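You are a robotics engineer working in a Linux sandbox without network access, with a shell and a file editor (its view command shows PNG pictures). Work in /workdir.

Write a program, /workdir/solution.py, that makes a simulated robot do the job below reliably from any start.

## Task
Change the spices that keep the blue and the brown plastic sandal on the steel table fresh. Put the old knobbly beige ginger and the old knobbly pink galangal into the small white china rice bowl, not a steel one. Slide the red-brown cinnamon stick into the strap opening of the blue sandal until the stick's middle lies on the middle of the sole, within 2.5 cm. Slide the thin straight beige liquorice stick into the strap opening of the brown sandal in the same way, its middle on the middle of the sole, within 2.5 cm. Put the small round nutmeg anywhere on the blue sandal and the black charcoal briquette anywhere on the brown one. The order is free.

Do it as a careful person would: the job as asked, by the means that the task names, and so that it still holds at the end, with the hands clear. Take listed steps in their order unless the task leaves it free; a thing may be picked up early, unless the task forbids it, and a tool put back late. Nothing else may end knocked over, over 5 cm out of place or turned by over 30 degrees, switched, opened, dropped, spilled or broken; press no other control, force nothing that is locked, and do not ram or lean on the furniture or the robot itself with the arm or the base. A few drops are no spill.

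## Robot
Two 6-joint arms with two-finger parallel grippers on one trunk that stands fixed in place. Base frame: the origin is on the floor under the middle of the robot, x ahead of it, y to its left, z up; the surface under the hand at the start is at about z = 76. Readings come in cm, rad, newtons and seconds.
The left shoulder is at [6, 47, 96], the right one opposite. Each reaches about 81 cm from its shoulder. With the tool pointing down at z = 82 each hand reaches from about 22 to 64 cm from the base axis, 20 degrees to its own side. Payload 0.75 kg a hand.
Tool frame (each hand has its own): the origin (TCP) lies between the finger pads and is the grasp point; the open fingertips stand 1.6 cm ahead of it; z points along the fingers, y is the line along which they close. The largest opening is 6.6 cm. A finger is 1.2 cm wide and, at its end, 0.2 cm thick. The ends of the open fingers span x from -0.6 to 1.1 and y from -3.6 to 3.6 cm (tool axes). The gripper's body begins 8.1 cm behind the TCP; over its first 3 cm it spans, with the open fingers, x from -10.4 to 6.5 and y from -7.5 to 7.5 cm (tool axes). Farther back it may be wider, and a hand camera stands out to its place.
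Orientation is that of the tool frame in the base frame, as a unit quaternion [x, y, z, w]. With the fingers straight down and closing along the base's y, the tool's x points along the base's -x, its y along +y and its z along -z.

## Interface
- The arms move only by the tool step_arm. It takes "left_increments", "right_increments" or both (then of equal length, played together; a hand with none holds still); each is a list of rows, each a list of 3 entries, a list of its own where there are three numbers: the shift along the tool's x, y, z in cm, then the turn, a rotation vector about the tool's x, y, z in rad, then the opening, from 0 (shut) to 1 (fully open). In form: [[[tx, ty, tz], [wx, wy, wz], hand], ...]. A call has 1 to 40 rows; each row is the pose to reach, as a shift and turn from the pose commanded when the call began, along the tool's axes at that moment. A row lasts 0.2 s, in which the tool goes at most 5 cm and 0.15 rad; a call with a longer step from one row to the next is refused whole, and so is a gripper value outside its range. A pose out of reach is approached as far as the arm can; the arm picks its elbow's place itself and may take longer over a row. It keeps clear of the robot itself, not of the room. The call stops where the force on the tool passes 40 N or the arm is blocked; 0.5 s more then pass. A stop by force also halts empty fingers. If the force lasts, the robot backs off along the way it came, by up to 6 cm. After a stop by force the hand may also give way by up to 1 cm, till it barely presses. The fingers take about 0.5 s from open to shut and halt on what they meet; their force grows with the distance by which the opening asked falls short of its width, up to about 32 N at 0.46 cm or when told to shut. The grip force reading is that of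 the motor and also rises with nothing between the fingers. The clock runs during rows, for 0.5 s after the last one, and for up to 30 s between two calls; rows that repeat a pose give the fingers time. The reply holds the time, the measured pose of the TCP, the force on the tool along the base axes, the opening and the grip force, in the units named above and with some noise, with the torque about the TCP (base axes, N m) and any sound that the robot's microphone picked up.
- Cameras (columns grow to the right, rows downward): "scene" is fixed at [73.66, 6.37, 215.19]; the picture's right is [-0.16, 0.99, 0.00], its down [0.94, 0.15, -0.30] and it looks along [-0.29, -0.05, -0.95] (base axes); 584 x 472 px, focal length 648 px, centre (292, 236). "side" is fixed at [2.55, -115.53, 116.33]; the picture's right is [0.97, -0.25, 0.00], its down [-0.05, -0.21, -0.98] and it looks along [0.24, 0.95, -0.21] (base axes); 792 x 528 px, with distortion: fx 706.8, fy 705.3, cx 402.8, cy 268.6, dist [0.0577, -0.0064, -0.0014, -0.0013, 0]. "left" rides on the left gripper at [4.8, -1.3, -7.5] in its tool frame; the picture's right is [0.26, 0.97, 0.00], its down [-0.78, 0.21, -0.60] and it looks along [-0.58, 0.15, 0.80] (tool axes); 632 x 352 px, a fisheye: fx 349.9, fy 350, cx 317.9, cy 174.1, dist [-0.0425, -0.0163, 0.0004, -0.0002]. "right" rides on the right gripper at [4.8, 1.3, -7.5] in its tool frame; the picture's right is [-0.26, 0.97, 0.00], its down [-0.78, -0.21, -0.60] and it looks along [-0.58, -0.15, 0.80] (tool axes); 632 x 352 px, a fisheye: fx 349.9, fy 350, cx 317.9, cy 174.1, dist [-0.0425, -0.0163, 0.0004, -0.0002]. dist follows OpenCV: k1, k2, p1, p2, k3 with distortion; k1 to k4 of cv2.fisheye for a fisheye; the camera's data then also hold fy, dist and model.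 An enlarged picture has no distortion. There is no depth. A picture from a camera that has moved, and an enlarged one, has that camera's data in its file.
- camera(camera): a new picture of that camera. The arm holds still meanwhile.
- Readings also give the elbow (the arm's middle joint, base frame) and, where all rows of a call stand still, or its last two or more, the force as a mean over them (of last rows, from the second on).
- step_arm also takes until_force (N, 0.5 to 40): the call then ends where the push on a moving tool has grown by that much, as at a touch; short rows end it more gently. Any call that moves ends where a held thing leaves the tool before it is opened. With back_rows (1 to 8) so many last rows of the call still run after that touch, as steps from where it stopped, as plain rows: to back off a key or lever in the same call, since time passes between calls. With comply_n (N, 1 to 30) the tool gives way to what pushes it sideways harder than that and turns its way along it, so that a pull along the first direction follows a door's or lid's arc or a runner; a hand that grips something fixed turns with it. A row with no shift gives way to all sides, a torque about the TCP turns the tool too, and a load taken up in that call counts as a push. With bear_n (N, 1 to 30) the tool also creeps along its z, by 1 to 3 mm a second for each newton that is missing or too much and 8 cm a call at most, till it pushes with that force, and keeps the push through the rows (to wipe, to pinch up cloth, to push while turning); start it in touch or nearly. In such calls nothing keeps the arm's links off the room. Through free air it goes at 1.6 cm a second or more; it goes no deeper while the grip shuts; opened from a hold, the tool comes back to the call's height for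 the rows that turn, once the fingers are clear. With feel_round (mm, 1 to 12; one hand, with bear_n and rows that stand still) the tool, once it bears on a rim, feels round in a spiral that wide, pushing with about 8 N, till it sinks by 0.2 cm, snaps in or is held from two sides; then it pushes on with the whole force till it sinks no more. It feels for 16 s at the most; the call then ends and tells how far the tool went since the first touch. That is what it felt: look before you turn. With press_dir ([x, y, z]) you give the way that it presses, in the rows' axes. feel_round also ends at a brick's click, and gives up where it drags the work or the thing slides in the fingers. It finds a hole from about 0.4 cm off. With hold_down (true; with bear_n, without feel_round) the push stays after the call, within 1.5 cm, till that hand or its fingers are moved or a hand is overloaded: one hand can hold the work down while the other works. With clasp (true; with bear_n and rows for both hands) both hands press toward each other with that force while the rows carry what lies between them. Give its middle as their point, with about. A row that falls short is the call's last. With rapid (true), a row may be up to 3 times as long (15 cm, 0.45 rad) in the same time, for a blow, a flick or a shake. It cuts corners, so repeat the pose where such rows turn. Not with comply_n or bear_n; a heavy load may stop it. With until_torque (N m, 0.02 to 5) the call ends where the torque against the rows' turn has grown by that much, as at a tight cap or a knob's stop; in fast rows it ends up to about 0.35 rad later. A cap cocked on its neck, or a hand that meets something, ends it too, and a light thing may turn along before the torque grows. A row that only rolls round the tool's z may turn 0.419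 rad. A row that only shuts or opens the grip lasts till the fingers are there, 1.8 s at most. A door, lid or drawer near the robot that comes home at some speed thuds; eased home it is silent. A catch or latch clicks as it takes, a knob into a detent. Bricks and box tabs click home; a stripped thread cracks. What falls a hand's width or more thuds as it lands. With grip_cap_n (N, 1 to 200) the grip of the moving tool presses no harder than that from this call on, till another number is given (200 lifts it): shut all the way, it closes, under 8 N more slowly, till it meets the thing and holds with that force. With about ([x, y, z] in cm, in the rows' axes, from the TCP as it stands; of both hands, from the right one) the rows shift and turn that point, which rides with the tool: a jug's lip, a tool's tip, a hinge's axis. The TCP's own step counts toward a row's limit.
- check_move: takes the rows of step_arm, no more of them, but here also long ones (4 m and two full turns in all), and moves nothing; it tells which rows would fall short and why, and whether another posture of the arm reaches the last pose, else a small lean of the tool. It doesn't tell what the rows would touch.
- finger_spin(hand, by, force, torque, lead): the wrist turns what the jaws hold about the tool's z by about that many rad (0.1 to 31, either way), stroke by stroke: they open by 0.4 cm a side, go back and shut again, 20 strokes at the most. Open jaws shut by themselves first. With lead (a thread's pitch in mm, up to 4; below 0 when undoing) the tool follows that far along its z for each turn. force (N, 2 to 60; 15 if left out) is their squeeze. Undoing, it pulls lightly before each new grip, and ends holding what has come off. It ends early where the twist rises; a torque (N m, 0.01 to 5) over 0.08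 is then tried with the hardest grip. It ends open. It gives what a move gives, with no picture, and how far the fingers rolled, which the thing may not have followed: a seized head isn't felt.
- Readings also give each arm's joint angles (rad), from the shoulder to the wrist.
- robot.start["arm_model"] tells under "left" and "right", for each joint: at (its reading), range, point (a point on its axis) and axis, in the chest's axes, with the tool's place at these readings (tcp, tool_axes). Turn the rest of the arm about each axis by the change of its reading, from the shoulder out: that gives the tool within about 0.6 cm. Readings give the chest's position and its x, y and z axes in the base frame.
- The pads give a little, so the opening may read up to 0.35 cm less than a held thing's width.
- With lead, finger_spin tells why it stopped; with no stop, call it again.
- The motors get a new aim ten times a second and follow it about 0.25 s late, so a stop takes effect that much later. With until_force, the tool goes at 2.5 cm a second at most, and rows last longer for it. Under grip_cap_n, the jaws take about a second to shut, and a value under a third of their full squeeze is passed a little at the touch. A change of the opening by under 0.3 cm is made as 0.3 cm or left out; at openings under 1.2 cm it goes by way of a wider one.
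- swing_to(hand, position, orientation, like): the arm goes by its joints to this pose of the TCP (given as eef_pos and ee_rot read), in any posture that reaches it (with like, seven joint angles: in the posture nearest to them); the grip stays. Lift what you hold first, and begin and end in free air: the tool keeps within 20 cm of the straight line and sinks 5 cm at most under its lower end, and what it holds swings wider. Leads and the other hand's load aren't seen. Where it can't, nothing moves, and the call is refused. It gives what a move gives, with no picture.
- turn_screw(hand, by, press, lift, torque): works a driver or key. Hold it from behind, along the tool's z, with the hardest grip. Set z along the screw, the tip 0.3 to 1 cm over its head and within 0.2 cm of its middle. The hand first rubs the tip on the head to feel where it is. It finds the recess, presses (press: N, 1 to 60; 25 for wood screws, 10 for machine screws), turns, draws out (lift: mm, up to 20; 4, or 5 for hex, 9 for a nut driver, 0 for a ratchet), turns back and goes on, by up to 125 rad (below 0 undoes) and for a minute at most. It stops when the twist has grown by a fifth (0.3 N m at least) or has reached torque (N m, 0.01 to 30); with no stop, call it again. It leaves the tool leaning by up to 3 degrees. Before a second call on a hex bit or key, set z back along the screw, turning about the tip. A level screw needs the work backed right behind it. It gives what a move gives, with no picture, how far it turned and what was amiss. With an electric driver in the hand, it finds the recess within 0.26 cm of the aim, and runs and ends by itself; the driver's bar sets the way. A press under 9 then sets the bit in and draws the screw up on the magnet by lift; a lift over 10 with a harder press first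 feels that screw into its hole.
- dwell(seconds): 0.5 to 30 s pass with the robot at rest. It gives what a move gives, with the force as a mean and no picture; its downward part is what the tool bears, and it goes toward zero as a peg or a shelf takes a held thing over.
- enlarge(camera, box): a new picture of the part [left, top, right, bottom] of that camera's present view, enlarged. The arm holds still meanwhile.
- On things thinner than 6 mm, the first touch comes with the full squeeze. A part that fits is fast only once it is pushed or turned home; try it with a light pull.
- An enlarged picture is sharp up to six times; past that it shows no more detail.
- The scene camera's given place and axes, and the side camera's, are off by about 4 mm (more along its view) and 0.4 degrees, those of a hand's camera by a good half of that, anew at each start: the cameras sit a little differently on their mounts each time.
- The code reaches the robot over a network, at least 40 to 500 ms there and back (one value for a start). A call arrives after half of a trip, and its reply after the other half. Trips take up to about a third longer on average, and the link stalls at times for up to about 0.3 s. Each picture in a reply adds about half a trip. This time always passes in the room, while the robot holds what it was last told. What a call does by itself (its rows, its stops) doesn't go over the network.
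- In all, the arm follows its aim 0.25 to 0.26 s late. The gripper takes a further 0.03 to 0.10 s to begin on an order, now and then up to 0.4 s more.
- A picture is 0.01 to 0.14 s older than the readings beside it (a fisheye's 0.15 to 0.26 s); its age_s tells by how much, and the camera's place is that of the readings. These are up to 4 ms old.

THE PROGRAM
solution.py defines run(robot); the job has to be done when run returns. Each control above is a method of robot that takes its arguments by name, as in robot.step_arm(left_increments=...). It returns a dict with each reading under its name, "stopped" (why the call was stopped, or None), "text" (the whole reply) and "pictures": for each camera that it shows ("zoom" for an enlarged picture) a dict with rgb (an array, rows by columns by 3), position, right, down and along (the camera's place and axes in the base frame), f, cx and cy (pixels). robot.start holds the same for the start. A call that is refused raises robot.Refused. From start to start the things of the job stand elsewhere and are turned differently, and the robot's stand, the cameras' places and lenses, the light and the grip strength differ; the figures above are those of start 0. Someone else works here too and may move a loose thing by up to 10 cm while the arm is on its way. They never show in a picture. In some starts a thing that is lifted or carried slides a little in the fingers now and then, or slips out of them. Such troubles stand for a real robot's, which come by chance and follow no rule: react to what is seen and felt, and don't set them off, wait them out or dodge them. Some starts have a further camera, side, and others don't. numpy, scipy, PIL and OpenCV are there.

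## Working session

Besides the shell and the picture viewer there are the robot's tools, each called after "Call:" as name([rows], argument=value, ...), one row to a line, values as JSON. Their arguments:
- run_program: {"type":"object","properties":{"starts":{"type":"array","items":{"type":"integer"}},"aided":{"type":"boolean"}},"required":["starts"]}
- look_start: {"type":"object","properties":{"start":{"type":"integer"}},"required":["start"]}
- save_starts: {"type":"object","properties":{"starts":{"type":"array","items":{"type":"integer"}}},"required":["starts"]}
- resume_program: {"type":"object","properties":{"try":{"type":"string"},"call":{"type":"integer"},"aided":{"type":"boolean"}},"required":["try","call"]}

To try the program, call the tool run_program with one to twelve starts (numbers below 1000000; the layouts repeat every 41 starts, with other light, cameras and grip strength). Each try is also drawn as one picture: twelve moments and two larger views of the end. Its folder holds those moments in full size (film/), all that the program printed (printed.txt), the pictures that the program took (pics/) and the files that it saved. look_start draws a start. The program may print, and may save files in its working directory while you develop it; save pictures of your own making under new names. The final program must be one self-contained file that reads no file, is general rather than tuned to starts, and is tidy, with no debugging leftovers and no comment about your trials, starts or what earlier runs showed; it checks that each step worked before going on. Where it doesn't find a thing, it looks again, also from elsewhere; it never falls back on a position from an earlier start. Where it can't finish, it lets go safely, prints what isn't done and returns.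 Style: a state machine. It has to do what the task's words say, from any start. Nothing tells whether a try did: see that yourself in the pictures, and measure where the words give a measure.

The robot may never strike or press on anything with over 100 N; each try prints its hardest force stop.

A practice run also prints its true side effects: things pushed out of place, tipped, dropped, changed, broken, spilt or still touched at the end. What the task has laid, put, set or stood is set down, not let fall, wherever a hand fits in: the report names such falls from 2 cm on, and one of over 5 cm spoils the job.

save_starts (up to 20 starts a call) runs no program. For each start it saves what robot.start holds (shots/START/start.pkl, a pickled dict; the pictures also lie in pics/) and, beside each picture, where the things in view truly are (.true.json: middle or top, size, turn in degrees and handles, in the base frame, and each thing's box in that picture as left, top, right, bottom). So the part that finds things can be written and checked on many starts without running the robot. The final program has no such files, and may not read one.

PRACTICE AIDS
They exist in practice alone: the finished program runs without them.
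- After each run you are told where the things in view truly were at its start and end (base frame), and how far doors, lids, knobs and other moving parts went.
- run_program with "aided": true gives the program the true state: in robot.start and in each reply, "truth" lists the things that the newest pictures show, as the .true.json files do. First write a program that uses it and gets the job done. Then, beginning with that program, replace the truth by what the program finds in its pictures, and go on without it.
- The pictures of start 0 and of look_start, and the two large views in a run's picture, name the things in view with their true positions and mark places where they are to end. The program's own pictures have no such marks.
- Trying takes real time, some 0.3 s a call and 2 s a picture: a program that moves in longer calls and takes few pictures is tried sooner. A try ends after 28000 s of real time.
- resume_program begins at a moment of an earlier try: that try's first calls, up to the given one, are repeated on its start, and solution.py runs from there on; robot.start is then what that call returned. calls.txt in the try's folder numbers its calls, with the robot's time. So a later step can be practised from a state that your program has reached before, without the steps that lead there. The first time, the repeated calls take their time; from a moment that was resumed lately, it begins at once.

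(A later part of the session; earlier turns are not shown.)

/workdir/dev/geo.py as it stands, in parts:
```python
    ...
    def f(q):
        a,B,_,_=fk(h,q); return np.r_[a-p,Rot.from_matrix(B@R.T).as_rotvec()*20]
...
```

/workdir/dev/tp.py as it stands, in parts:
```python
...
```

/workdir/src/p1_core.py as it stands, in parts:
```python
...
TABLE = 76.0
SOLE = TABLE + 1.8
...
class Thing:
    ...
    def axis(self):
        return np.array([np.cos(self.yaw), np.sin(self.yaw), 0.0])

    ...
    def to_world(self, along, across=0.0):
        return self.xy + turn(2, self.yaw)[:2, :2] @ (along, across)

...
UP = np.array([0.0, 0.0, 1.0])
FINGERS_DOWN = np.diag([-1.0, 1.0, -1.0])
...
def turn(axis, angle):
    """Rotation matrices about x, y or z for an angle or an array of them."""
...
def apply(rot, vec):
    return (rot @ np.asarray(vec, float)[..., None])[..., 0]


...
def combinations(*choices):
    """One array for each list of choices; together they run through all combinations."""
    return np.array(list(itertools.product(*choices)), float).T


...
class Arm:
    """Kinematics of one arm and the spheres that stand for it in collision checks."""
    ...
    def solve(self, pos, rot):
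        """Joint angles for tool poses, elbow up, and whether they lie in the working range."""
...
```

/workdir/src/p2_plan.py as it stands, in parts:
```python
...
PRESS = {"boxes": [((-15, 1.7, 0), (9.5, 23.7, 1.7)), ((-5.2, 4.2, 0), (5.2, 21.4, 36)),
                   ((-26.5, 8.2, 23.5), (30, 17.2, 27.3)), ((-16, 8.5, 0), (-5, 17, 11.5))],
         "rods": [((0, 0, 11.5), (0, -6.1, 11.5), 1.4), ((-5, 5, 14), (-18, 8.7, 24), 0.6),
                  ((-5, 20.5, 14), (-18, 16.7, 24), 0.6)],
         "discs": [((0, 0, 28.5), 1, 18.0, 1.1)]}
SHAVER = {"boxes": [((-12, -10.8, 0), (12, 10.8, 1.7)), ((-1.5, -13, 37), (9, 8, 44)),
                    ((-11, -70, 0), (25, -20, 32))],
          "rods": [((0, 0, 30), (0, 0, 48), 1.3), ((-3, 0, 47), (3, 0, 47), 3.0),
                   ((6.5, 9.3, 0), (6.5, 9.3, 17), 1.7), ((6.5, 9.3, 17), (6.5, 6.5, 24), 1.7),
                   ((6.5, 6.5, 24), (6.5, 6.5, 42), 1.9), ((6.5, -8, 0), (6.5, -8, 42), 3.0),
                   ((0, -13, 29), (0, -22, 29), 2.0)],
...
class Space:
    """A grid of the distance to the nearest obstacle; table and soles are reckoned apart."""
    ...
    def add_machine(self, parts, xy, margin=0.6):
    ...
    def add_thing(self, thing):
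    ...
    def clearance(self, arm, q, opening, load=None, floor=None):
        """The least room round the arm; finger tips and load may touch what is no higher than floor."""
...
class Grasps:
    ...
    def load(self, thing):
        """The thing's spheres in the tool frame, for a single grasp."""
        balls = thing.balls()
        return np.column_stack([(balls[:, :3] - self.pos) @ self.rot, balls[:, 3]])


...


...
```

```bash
    slide: np.ndarray = None  # the way in, for a stick that goes under a strap


def tip_depth(rot, opening):
    """How far the lowest corner of the finger tips lies under the TCP."""
    down = -rot[..., 2, :]
    return (down[..., 0] * FINGER_MIDDLE + 0.6 * np.abs(down[..., 0]) + down[..., 2] * FINGER_TIP
            + (opening / 2 + 0.2) * np.abs(down[..., 1]))


def grasps_for(thing):
    s, rad = thing.shape, np.radians
    pitches = rad(np.arange(-70, 71, 10))
    if thing.name in STICKS:
        twist, flip, pitch, roll, opening, inset = combinations(
            (0, np.pi), (0, np.pi), pitches[2:-2], rad([0, -8, 8]), s.openings, (1.3, 0.9))
        point = np.stack([inset - s.length / 2, 0 * inset, 0 * inset], 1)
        depth, gap, least_bite, cost = 1.25, 0.0, 0.18, 0.3 * (flip > 0) + 0.6 * (inset < 1)
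    elif thing.upright:
        twist, pitch, opening, height = combinations(rad(np.arange(0, 360, 15)), pitches, s.openings, (2.6, 1.2))
        flip = roll = 0 * twist
        point = np.stack([0 * height, 0 * height, height], 1)
        depth, gap, least_bite = 0.3, 0.0, -9
        cost = 0.5 * np.abs(wrap(twist, np.pi / 3)) + 0.5 * (height < 2) + 9 * ((height < 2) & (np.abs(pitch) < 0.6))
    else:
        is_round = thing.name == "nutmeg"
        twists = np.arange(0, 360, 15) if is_round else [a + b for a in (0, 180) for b in (0, -15, 15, -30, 30)]
        twist, pitch, roll, opening = combinations(rad(twists), pitches[2:-2] if is_round else pitches[1:-1],
                                                   rad([0, -8, 8, -15, 15]), s.openings)
        flip, point = 0 * twist, np.zeros((len(twist), 3))
        depth, gap, least_bite = 0.7, 0.2, 0.3
        cost = (0.5 if is_round else 5.0) * wrap(twist, np.pi) ** 2
    rot = turn(0, roll) @ turn(1, pitch) @ FINGERS_DOWN @ turn(2, flip)
    pos = point - apply(rot, (FINGER_MIDDLE, 0, depth))
    short = np.maximum(gap - (pos[:, 2] + s.height / 2 - tip_depth(rot, opening)), 0)
    if thing.name in STICKS:
        short = -(pos[:, 2] + s.height / 2 - tip_depth(rot, opening))
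    pos += (short / np.cos(roll))[:, None] * turn(0, roll)[..., 2]
    flat = turn(0, -roll)
    bite = tip_depth(flat @ rot, 0 * opening) - apply(flat, pos)[:, 2]
    cost = cost + 1.2 * pitch ** 2 + 20 * roll ** 2 + 0.7 * (opening < s.openings[0])
    return Grasps(twist, pos, rot, opening, cost).take((bite >= least_bite) & (cost < 9))


def places_for(thing, things):
    """The poses that put a thing where the task wants it."""
    s, goal, rad = thing.shape, things[GOAL[thing.name]], np.radians
    if thing.name in ROOTS:
        yaw, roll, pitch = combinations(rad(np.arange(0, 360, 15)), rad([0, -20, 20]), rad([0, -15, 15]))
        rot = turn(2, yaw) @ turn(0, roll) @ turn(1, pitch)
        others = [things[n] for n in ROOTS if n != thing.name and n in things and in_bowl(things[n], goal)]
        height = (4.9 if others else 3.1) + 2.5 * np.abs(pitch)
        pos = np.column_stack([np.tile(goal.xy, (len(yaw), 1)), TABLE + height])
        return Places(pos, rot, 3 * roll ** 2 + 10 * pitch ** 2, TABLE)
    if thing.name in STICKS:
        along, yaw, roll = combinations((0, -0.6, -1.2), rad([0, -10, 10]), rad([0, -12, 12, -24, 24, -36, 36]))
        xy = np.array([goal.to_world(a) for a in along])
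        pos = np.column_stack([xy, np.full(len(xy), SOLE + s.height / 2)])
        cost = 2.0 * along ** 2 + 20 * yaw ** 2 + 4 * roll ** 2
        return Places(pos, turn(2, goal.yaw + yaw) @ turn(0, roll), cost, SOLE, goal.axis)
    if thing.fallen:
        spots, yaws = [(-7.2, 1.6, 0), (-7.2, -1.6, 0), (-8.6, 0, 0)], goal.yaw + rad([0, 180, 90, 270])
        spots_and_yaws = [(spot, yaw) for spot in spots for yaw in (yaws[2:] if spot[1] == 0 else yaws[:2])]
    else:
        spots = [(-8.3, 0, 0), (-7.2, 0, 0.3), (9.8, 0, 2.0 if thing.upright else 1.0)]
        if not thing.upright:
            spots += [(-6, 0, 0.5), (-4, 2, 1.2), (-4, -2, 1.2)]
        spots_and_yaws = itertools.product(spots, rad(np.arange(0, 360, 15)))
    along, across, cost, yaw = np.array([(*spot, yaw) for spot, yaw in spots_and_yaws]).T
    pos = np.array([(*goal.to_world(a, b), SOLE + s.height / 2) for a, b in zip(along, across)])
    return Places(pos, turn(2, yaw), cost, SOLE)


def in_bowl(thing, bowl):
    return norm(thing.xy - bowl.xy) < 3.6


def under_strap(thing, things):
    """The sandal whose strap lies over a part of this thing, if there is one."""
    for sandal in (things[n] for n in SANDALS if n in things):
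        along, across = sandal.to_local(thing.xy + thing.balls()[:, :1] * thing.axis[:2]).T
        if thing.floor > TABLE and np.any((along > STRAP_FROM - 1) & (along < STRAP_TO + 1) & (np.abs(across) < 5)):
            return sandal
    return None


def approach_points(pos, rot):
    """The TCP's points from a grasp or a place out to where the hand hovers, (..., 3, 3)."""
    return np.stack([pos, pos + 1.5 * UP, pos + 1.5 * UP - 4.5 * rot[..., 2]], -2)


def slide_points(pos, way):
    """The TCP's points from a stick's place under a strap back out and up."""
    return pos[..., None, :] + np.array([0 * way, 0.7 * UP, 0.7 * UP - 4.6 * way, 4.5 * UP - 4.6 * way])


@dataclass
class Plan:
    """One carry: who takes a thing how, and where the tool lets it go."""
    arm: Arm
    grasp: Grasps
    place_pos: np.ndarray
    place_rot: np.ndarray
    places: Places
    cost: float


class Planner:
    """Chooses arm, grasp and place for a thing, with a stop on the table where one arm cannot do it."""

    STOP_COST = 4.0

    def __init__(self, arms, spaces, things):
        self.arms, self.spaces, self.things = arms, spaces, things

    def route_cost(self, arm, points, rot, opening, floor, load=None, loaded_from=0):
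        """Cost of going through points (n, k, 3); infinite where out of reach or not free."""
        n, k = points.shape[:2]
        q, ok = arm.solve(points, rot[:, None])
        ok = ok.all(1) & (np.abs(np.diff(q, axis=1)).max((1, 2)) < 0.7)
        cost = np.full(n, np.inf)
        if ok.any():
            q, space = q[ok], self.spaces[arm.name]
            opening = np.broadcast_to(opening, n)[ok]
            room = np.stack([space.clearance(arm, q[:, i], opening, load if i >= loaded_from else None, floor)
                             for i in range(k)], 1).min(1)
            cost[ok] = np.where(room > 0, arm.strain(q).max(1) + 1.2 * np.maximum(1.8 - room, 0) ** 2, np.inf)
        return cost

    def pick_costs(self, arm, thing, grasps):
        pos, rot = grasps.on(thing)
        return grasps.cost + self.route_cost(arm, approach_points(pos, rot), rot, grasps.opening, thing.floor)

    def best_place(self, arm, thing, grasp, places):
        """Cost and tool pose of the best of these places for one grasp."""
        rot = places.rot @ grasp.rot
        pos = places.pos + apply(places.rot, grasp.pos)
        opening = release_opening(thing)
        pos[:, 2] = np.maximum(pos[:, 2], places.floor + tip_depth(rot, opening) - 0.2)
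        route = approach_points(pos, rot) if places.slide is None else slide_points(pos, places.slide)
        in_place = thing.name in STICKS + ROOTS
        cost = places.cost + 0.5 * (1 + rot[:, 2, 2]) + self.route_cost(
            arm, route, rot, opening, places.floor, grasp.load(thing), 2 if in_place else 0)
        index = int(np.argmin(cost))
        return cost[index], pos[index], rot[index]

    def direct(self, thing, places, arms=None, limit=np.inf):
        best, grasps = None, grasps_for(thing)
        for arm in arms or self.arms:
            costs = self.pick_costs(arm, thing, grasps)
            for index in np.argsort(costs)[:250]:
                if costs[index] >= limit:
                    break
                grasp = grasps.take(index)
                cost, pos, rot = self.best_place(arm, thing, grasp, places)
                if costs[index] + cost < limit:
                    limit = costs[index] + cost
                    best = Plan(arm, grasp, pos, rot, places, limit)
        return best

    def free_spots(self, thing, table_edge):
        """Points of bare table, the roomiest and those nearest to both shoulders first."""
        x, y = combinations(np.arange(table_edge + 6, 56, 1.5), np.arange(-30, 31, 1.5))
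        points = np.column_stack([x, y, np.full(len(x), TABLE + 1.5)])
        room = np.min([np.minimum(s.distance(points), s.sole_distance(points)) for s in self.spaces.values()], 0)
        far = np.max([norm(points - arm.shoulder) for arm in self.arms], 0)
        cost = np.where(room > 4.0, np.maximum(7 - room, 0) ** 2 + 0.5 * np.maximum(far - 58, 0), np.inf)
        spots = []
        for index in np.argsort(cost):
            if np.isfinite(cost[index]) and all(norm(points[index, :2] - s) > 5 for s in spots):
                spots.append(points[index, :2])
        return [s for s in spots if norm(s - thing.xy) > 3][:4]

    def plan(self, thing, table_edge, may_stop=True):
        best = self.direct(thing, places_for(thing, self.things))
        limit = best.cost if best else np.inf
        if limit < self.STOP_COST + 1 or not may_stop:
            return best
        for spot in self.free_spots(thing, table_edge):
            for yaw in np.radians([0, 45, 90, 135]):
                stop = replace(thing, x=spot[0], y=spot[1], yaw=yaw, floor=TABLE)
                second = self.direct(stop, places_for(stop, self.things), limit=limit - self.STOP_COST)
                if second:
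                    turns = yaw + np.radians(np.arange(0, 360, 30 if thing.shape.length < 5 else 180))
                    places = Places(np.tile(stop.centre, (len(turns), 1)), turn(2, turns), 0 * turns, TABLE)
                    first = self.direct(thing, places, limit=limit - self.STOP_COST - second.cost)
                    if first:
                        limit = first.cost + second.cost + self.STOP_COST
                        best = replace(first, cost=limit)
            if best and limit < self.STOP_COST + 3:
                break
        return best


def release_opening(thing):
    return min(thing.shape.width + (2.2 if thing.name in ROOTS else 1.5), FULL_OPENING)
E
cat > dev/tp.py <<'E'
import sys,time,pickle,json
exec(open('/workdir/src/p1_core.py').read()+open('/workdir/src/p2_plan.py').read())
sys.path.insert(0,'/workdir/dev')
from geo import load, truth
np.set_printoptions(precision=2,suppress=True,linewidth=200)
NAMES={'ginger piece':'ginger','galangal piece':'galangal','cinnamon piece':'cinnamon','liquorice piece':'liquorice','nutmeg':'nutmeg','charcoal briquette':'charcoal','green-flowered rice bowl':'bowl'}
def true_things(i):
    L={}
    for c in('scene','side','left','right'):
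        for t in truth(i,c): L[(t['name'],tuple(t['centre']))]=t
    T={};sand=[]
    for t in L.values():
        x,y,_=t['centre']
        if t['name'] in NAMES: T[NAMES[t['name']]]=Thing(NAMES[t['name']],x,y,np.radians(t['yaw']),t['foot_top_z'][0])
        if t['name']=='plastic sandal': sand.append(t)
        if t['name']=='sugar cane press wheel': hub=np.array([t['pivot'][0],t['pivot'][1]-1.2])
    for n,r in(('blue sandal','ginger'),('brown sandal','galangal')):
        t=min(sand,key=lambda t:norm(T[r].xy-t['centre'][:2])); T[n]=Thing(n,*t['centre'][:2],np.radians(t['yaw']))
    return T,hub
def park(arm):
    rot=turn(2,-arm.sign*np.radians(60))@FINGERS_DOWN
    return arm.solve(np.array([24,-arm.sign*43,103.]),rot)[0]
if __name__=='__main__':
  for i in map(int,sys.argv[1:]):
    s=load(i); arms=[Arm(h,s) for h in('left','right')]; T,hub=true_things(i)
    t0=time.time(); fixed=Space(); fixed.add_machine(PRESS,hub); fixed.add_machine(SHAVER,hub+(-3,-59.3)); fixed.add_machine({'boxes':[PLATFORM]},(0,0))
    base={}
    for a,b in(arms,arms[::-1]):
        sp=Space(fixed.grid); sp.add_arm(b,park(b)); base[a.name]=sp
    out=[]
    for n in GOAL:
        for k in range(3):
            spaces={}
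            for a in arms:
                sp=Space(base[a.name].grid)
                for m,t in T.items():
                    if m!=n and not(m in ROOTS and in_bowl(t,T['bowl'])): sp.add_thing(t)
                spaces[a.name]=sp
            P=Planner(arms,spaces,T).plan(T[n],hub[0]-35.5)
            if P is None: out.append(n[:3]+':NONE'); break
            g=P.grasp; pos,rot=g.on(T[n]); a=P.arm; sp=spaces[a.name]
            q0=a.solve(approach_points(pos,rot)[-1],rot)[0]
            r=approach_points(P.place_pos,P.place_rot) if P.places.slide is None else slide_points(P.place_pos,P.places.slide)
            q1=a.solve(r[-1],P.place_rot)[0]
            w=Wayfinder(sp,a,g.opening).find(park(a),q0); w2=Wayfinder(sp,a,T[n].shape.width,g.load(T[n])).find(q0,q1)
            Q=P.place_rot@g.rot.T; c=P.place_pos-Q@g.pos
            out.append('%s:%s%.1f/t%d%s'%(n[:3],a.name[0],P.cost,np.degrees(np.arccos(-rot[2,2])),('' if w is not None else ' NOWAY1')+('' if w2 is not None else ' NOWAY2')))
            T[n]=replace(T[n],x=c[0],y=c[1],yaw=np.arctan2(Q[1,0],Q[0,0]),floor=P.places.floor)
            if P.places.floor>TABLE or in_bowl(T[n],T['bowl']): break
    print(i,' '.join(out),'%.0fs'%(time.time()-t0),'park %.1f'%min(fixed.clearance(a,park(a),6.6)[0] for a in arms),flush=True)
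E
python3 - <<'E'
import sys; sys.path.insert(0,'dev')
from tp import *
for i in (0,6,30):
  s=load(i)
  for h in('left','right'):
    a=Arm(h,s); q=np.array(s[h+'_joint angles'])[JOINTS]; p,R=a.pose(q); print(a.kink,p-s[h+'_eef_pos'],a.solve(p,R)[0]-q)
print({true_things(i)[0]['nutmeg'].floor for i in range(31)})
E
export OMP_NUM_THREADS=1; (python3 dev/tp.py $(seq 0 15) > /tmp/a.txt &  python3 dev/tp.py $(seq 16 30) > /tmp/b.txt; wait); cat /tmp/a.txt /tmp/b.txt
```

```text
0.19612523441283264 [0.01 0.03 0.01] [ 0. -0. -0. -0.  0.  0.]
0.19589917125598877 [-0.01  0.04 -0.01] [-0.  0.  0. -0. -0. -0.]
0.19589327106951288 [ 0.    0.02 -0.01] [ 0.  0. -0. -0.  0.  0.]
0.1959261148213948 [-0.02 -0.01  0.01] [ 0.  0. -0. -0.  0. -0.]
0.19586282448725856 [-0.03 -0.05  0.04] [ 0. -0. -0.  0.  0. -0.]
0.19592377083888962 [-0.04 -0.01 -0.  ] [ 0. -0.  0. -0. -0.  0.]
{76.0}
0 gal:l1.5/t10 gin:r4.2/t10 gin:l0.1/t10 liq:l0.2/t19 cin:r0.2/t19 nut:r0.0/t0 cha:l1.4/t50 2s park 3.8
1 gal:l1.9/t10 gin:l0.4/t19 liq:l0.1/t10 cin:r0.1/t10 nut:r0.0/t0 cha:l0.4/t29 2s park 3.8
2 gal:l1.5/t10 gin:l1.2/t21 liq:l1.3/t10 cin:r0.2/t19 nut:l0.2/t19 cha:l0.0/t10 1s park 3.8
3 gal:l2.5/t19 gin:r5.2/t0 gin:l1.2/t29 liq:r4.7/t10 cin:r0.1/t10 nut:r0.0/t0 cha:l1.5/t50 2s park 3.8
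4 gal:l2.4/t29 gin:r5.6/t19 gin:l1.2/t29 liq:l0.4/t19 cin:r3.3/t21 nut:r0.7/t21 cha:l0.8/t29 9s park 3.8
5 gal:NONE gin:l2.1/t29 liq:NONE cin:r0.4/t10 nut:r0.0/t0 cha:l4.4/t40 23s park 3.8
6 gal:l9.7/t33 gin:r5.5/t10 gin:l1.2/t21 liq:NONE cin:r0.4/t19 nut:r0.0/t10 cha:l1.2/t40 24s park 3.8
7 gal:l3.9/t10 gin:l4.5/t50 liq:r0.9/t29 cin:r0.4/t0 nut:r0.0/t0 cha:l1.2/t40 2s park 3.8
8 gal:r2.5/t0 gin:r0.4/t19 liq:r0.2/t19 cin:r0.4/t0 nut:r0.0/t0 cha:r0.7/t29 1s park 3.8
9 gal:NONE gin:r5.3/t0 gin:l1.3/t10 liq:NONE cin:r0.3/t10 nut:r0.0/t0 cha:l7.0/t59 27s park 3.8
10 gal:l4.0/t21 gin:l4.6/t50 liq:l1.6/t0 cin:r0.6/t19 nut:r0.0/t10 cha:l0.2/t19 1s park 3.8
11 gal:l2.1/t10 gin:l1.4/t19 liq:l0.1/t10 cin:r0.4/t10 nut:r0.0/t0 cha:l2.0/t40 3s park 3.8
12 gal:NONE gin:l4.6/t40 liq:NONE cin:r0.5/t10 nut:r0.0/t10 cha:l5.2/t50 16s park 3.8
13 gal:l6.5/t33 gin:l0.8/t19 liq:l7.2/t21 cin:r0.6/t10 nut:r0.0/t10 cha:l0.7/t40 8s park 3.8
14 gal:l1.8/t19 gin:NONE liq:l0.9/t19 cin:NONE nut:r1.5/t19 cha:l0.2/t19 7s park 3.8
15 gal:l1.5/t19 gin:r2.4/t21 liq:r0.2/t19 cin:r2.3/t10 nut:r0.5/t29 cha:l0.9/t40 2s park 3.8
16 gal:l6.4/t24 gin:r12.1/t40 gin:l2.7/t30 liq:r4.8/t7 cin:r6.6/t12 nut:r1.5/t19 cha:l0.7/t40 6s park 3.8
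17 gal:r2.3/t29 gin:r0.3/t10 liq:r3.0/t40 cin:r0.5/t0 nut:r0.1/t10 cha:r0.2/t19 1s park 3.8
18 gal:l4.9/t40 gin:r5.5/t19 gin:l1.3/t29 liq:r1.3/t40 cin:r1.6/t40 nut:r0.1/t10 cha:l1.3/t50 6s park 3.8
19 gal:l1.3/t0 gin:r4.1/t0 gin:l0.1/t10 liq:r0.6/t29 cin:r0.1/t10 nut:r0.0/t0 cha:l6.7/t70 2s park 3.8
20 gal:l2.8/t29 gin:r2.9/t29 liq:r0.9/t19 cin:r0.3/t10 nut:r0.0/t0 cha:NONE 2s park 3.8
21 gal:r4.0/t19 gin:r0.9/t10 liq:r1.7/t0 cin:r0.4/t10 nut:r0.0/t0 cha:r3.4/t70 1s park 3.8
22 gal:l2.1/t0 gin:l0.8/t19 liq:l0.1/t10 cin:r0.4/t10 nut:r0.0/t10 cha:NONE 3s park 3.8
23 gal:l1.5/t19 gin:r0.9/t10 liq:r0.3/t10 cin:r0.7/t10 nut:r0.0/t0 cha:l1.4/t50 1s park 3.8
24 gal:l1.2/t0 gin:r3.8/t30 liq:l0.3/t19 cin:r4.2/t21 nut:r1.0/t40 cha:l1.3/t50 2s park 3.8
25 gal:l3.4/t29 gin:r6.4/t30 gin:l1.4/t19 liq:r0.1/t10 cin:r6.6/t30 nut:r0.8/t30 cha:r0.7/t40 8s park 3.8
26 gal:r5.9/t12 gin:r3.7/t29 liq:r2.5/t0 cin:r6.3/t21 nut:r1.0/t30 cha:r1.0/t40 8s park 3.8
27 gal:l2.2/t19 gin:r4.2/t10 gin:l0.1/t10 liq:r0.6/t29 cin:r0.2/t10 nut:r0.0/t0 cha:l0.7/t29 1s park 3.8
28 gal:l4.7/t30 gin:l0.0/t0 liq:l9.0/t21 cin:r0.7/t29 nut:l0.0/t0 cha:l0.9/t40 3s park 3.8
29 gal:l2.7/t21 gin:r4.9/t29 gin:l0.1/t10 liq:l5.1/t19 cin:r1.3/t40 nut:r0.4/t19 cha:l1.5/t50 2s park 3.8
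30 gal:r2.2/t0 gin:r2.3/t30 liq:r0.3/t10 cin:r4.9/t21 nut:r0.9/t30 cha:r0.7/t29 2s park 3.8
```

```bash
cd /workdir; cat > dev/hard.py <<'E'
import sys; sys.path.insert(0,'/workdir/dev')
from tp import *
def setup(i,skip):
    s=load(i); arms=[Arm(h,s) for h in('left','right')]; T,hub=true_things(i)
    sp=Space(); sp.add_machine(PRESS,hub); sp.add_machine(SHAVER,hub+(-3,-59.3))
    for m,t in T.items():
        if m not in skip: sp.add_thing(t)
    return arms,T,hub,sp
tilt,az,spin=combinations(np.radians(np.arange(0,86,5)),np.radians(np.arange(-180,180,7.5)),np.radians(np.arange(0,360,7.5)))
R=turn(2,az)@turn(1,-tilt)@FINGERS_DOWN@turn(2,spin)
def scan(i,n,skip,pt,axis,opening,floor,s0):
    arms,T,hub,sp=setup(i,skip)
    P=pt(T); a=axis(T)
    pos=P-apply(R,(0.25,0,s0)); pos[:,2]=np.maximum(pos[:,2],floor+tip_depth(R,opening))
    print(i,n,P,'hub',hub,'axis',np.degrees(np.arctan2(a[1],a[0])).round())
    for arm in arms:
        q,ok=arm.solve(pos,R); idx=np.where(ok)[0]
        if not len(idx): print('   ',arm.name,'out of reach'); continue
        room=sp.clearance(arm,q[idx],opening,None,floor)
        y=R[idx,:,1]; mis=np.degrees(np.arcsin(np.abs(y@a))); roll=np.degrees(np.arcsin(np.abs(y[:,2])))
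        o=[]
        for mm,rr in((8,8),(30,8),(45,8),(90,8),(15,16),(30,16),(10,36),(25,36),(10,55),(25,55)):
            m=(mis<=mm)&(roll<=rr)
            if m.any():
                k=np.where(m)[0][np.argmax(room[m])]; o.append('m%d r%d: %.1f(t%d a%d)'%(mm,rr,room[k],np.degrees(tilt[idx[k]]),np.degrees(az[idx[k]])))
        print('   ',arm.name,' | '.join(o))
for i in (5,9,12): scan(i,'gal',['galangal'],lambda T:T['galangal'].centre,lambda T:T['galangal'].axis,4.2,SOLE,0.7)
scan(14,'gin',['ginger'],lambda T:T['ginger'].centre,lambda T:T['ginger'].axis,4.8,SOLE,0.7)
for i,s in((5,'brown'),(6,'brown'),(9,'brown'),(12,'brown'),(14,'blue')):
    scan(i,'stick',['galangal','ginger','charcoal'],lambda T:np.r_[T[s+' sandal'].to_world(-3.2),SOLE+.5],lambda T:T[s+' sandal'].axis,2.0,SOLE,1.25)
for i in(20,22):
  for h in(2.6,0): scan(i,'cha%d'%h,['charcoal','galangal'],lambda T:T['charcoal'].centre+(0,0,h),lambda T:UP,5.4,TABLE,0.7)
E
python3 dev/hard.py
```

```text
5 gal [58.8  25.4  78.95] hub [61.4 30.3] axis 106.0
    left m8 r8: -2.6(t10 a105) | m30 r8: -1.2(t29 a67) | m45 r8: 0.8(t40 a67) | m90 r8: 1.4(t45 a37) | m15 r16: -1.8(t29 a75) | m30 r16: -0.1(t45 a59) | m10 r36: -0.3(t35 a14) | m25 r36: 0.7(t55 a45) | m10 r55: 1.1(t50 a14) | m25 r55: 1.1(t50 a14)
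    right out of reach
9 gal [64.    2.3  78.95] hub [61.4 15.3] axis 3.0
    left m30 r8: -1.5(t55 a-22) | m45 r8: -1.5(t55 a-22) | m90 r8: -1.5(t55 a-22) | m15 r16: -2.8(t59 a-14) | m30 r16: -1.5(t55 a-22) | m10 r36: -1.9(t55 a-14) | m25 r36: -1.9(t55 a-14) | m10 r55: -1.9(t55 a-14) | m25 r55: -1.8(t55 a-14)
    right out of reach
12 gal [67.4  15.9  78.95] hub [61.4 30.3] axis 14.0
    left m8 r8: -1.0(t40 a7) | m30 r8: -0.9(t40 a7) | m45 r8: -0.5(t29 a-14) | m90 r8: -0.5(t29 a-14) | m15 r16: -0.5(t40 a7) | m30 r16: -0.5(t40 a7) | m10 r36: 0.2(t50 a-7) | m25 r36: 0.7(t40 a7) | m10 r55: 0.2(t50 a-7) | m25 r55: 0.7(t40 a7)
    right out of reach
14 gin [ 66.9  -12.1   78.85] hub [61.4 30.3] axis -10.0
    left out of reach
    right m8 r8: -1.5(t45 a0) | m30 r8: -1.5(t45 a0) | m45 r8: -1.5(t45 a0) | m90 r8: -1.5(t45 a0) | m15 r16: -0.3(t40 a0) | m30 r16: -0.3(t40 a0) | m10 r36: -0.3(t40 a0) | m25 r36: -0.3(t40 a0) | m10 r55: -0.3(t40 a0) | m25 r55: -0.3(t40 a0)
5 stick [60.22 21.58 78.3 ] hub [61.4 30.3] axis -74.0
    left m8 r8: -1.6(t10 a52) | m30 r8: -0.0(t14 a52) | m45 r8: 0.0(t20 a52) | m90 r8: 1.1(t50 a7) | m15 r16: 0.0(t20 a52) | m30 r16: 0.5(t20 a45) | m10 r36: 0.7(t35 a29) | m25 r36: 1.0(t40 a37) | m10 r55: 1.3(t40 a22) | m25 r55: 1.3(t40 a22)
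    right out of reach
6 stick [61.79 14.52 78.3 ] hub [61.4 30.3] axis -176.0
    left m8 r8: 0.4(t20 a7) | m30 r8: 0.4(t20 a7) | m45 r8: 0.4(t20 a7) | m90 r8: 0.4(t20 a7) | m15 r16: 0.4(t20 a7) | m30 r16: 0.4(t20 a7) | m10 r36: 0.4(t20 a7) | m25 r36: 0.4(t20 a7) | m10 r55: 0.4(t20 a7) | m25 r55: 0.4(t20 a7)
    right out of reach
9 stick [60.    1.77 78.3 ] hub [61.4 15.3] axis -177.0
    left m8 r8: -1.5(t45 a-7) | m30 r8: -1.0(t40 a-14) | m45 r8: -1.0(t40 a-14) | m90 r8: -1.0(t40 a-14) | m15 r16: -1.0(t40 a-14) | m30 r16: -1.0(t40 a-14) | m10 r36: -1.0(t40 a-14) | m25 r36: -1.0(t40 a-14) | m10 r55: -1.0(t40 a-14) | m25 r55: -1.0(t40 a-14)
    right m30 r8: -1.3(t45 a37) | m45 r8: -1.2(t45 a52) | m90 r8: -1.2(t45 a52) | m15 r16: -1.1(t45 a29) | m30 r16: -1.0(t45 a45) | m10 r36: -0.4(t45 a52) | m25 r36: 0.3(t45 a59) | m10 r55: 0.2(t55 a67) | m25 r55: 0.3(t55 a67)
12 stick [63.6  14.57 78.3 ] hub [61.4 30.3] axis -166.0
    left m8 r8: 0.0(t25 a7) | m30 r8: 0.0(t25 a7) | m45 r8: 0.0(t25 a7) | m90 r8: 0.0(t25 a7) | m15 r16: 0.0(t25 a7) | m30 r16: 0.1(t20 a-14) | m10 r36: 0.0(t25 a7) | m25 r36: 0.1(t20 a-14) | m10 r55: 0.0(t25 a7) | m25 r55: 0.1(t20 a-14)
    right out of reach
14 stick [ 62.95 -11.36  78.3 ] hub [61.4 30.3] axis 170.0
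    left out of reach
    right m8 r8: 0.2(t25 a7) | m30 r8: 0.2(t25 a7) | m45 r8: 0.2(t25 a7) | m90 r8: 0.2(t25 a7) | m15 r16: 0.2(t25 a7) | m30 r16: 0.2(t25 a7) | m10 r36: 0.2(t25 a7) | m25 r36: 0.2(t25 a7) | m10 r55: 0.2(t25 a7) | m25 r55: 0.2(t25 a7)
20 cha2 [62.9  8.8 83.1] hub [66.4 15.3] axis 0.0
    left m8 r8: 1.5(t80 a7) | m30 r8: 1.5(t80 a7) | m45 r8: 1.5(t80 a7) | m90 r8: 1.5(t80 a7) | m15 r16: 1.5(t80 a7) | m30 r16: 1.5(t80 a7) | m10 r36: 1.5(t80 a7) | m25 r36: 1.5(t80 a7) | m10 r55: 1.5(t80 a7) | m25 r55: 1.5(t80 a7)
    right out of reach
20 cha0 [62.9  8.8 80.5] hub [66.4 15.3] axis 0.0
    left m8 r8: 1.3(t65 a7) | m30 r8: 1.3(t65 a7) | m45 r8: 1.3(t65 a7) | m90 r8: 1.3(t65 a7) | m15 r16: 1.3(t65 a7) | m30 r16: 1.3(t65 a7) | m10 r36: 1.3(t65 a7) | m25 r36: 1.3(t65 a7) | m10 r55: 1.3(t65 a7) | m25 r55: 1.3(t65 a7)
    right out of reach
22 cha2 [58.7 28.9 83.1] hub [61.4 30.3] axis 0.0
    left m8 r8: 0.6(t80 a29) | m30 r8: 0.6(t80 a29) | m45 r8: 0.6(t80 a29) | m90 r8: 0.6(t80 a29) | m15 r16: 0.6(t80 a29) | m30 r16: 0.6(t80 a29) | m10 r36: 0.6(t80 a29) | m25 r36: 0.6(t80 a29) | m10 r55: 0.6(t80 a29) | m25 r55: 0.6(t80 a29)
    right out of reach
22 cha0 [58.7 28.9 80.5] hub [61.4 30.3] axis 0.0
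    left m8 r8: 0.3(t59 a45) | m30 r8: 0.3(t59 a45) | m45 r8: 0.3(t59 a45) | m90 r8: 0.3(t59 a45) | m15 r16: 0.5(t70 a14) | m30 r16: 0.5(t70 a14) | m10 r36: 0.3(t59 a45) | m25 r36: 0.5(t70 a14) | m10 r55: 0.3(t59 a45) | m25 r55: 0.5(t70 a14)
    right out of reach
```

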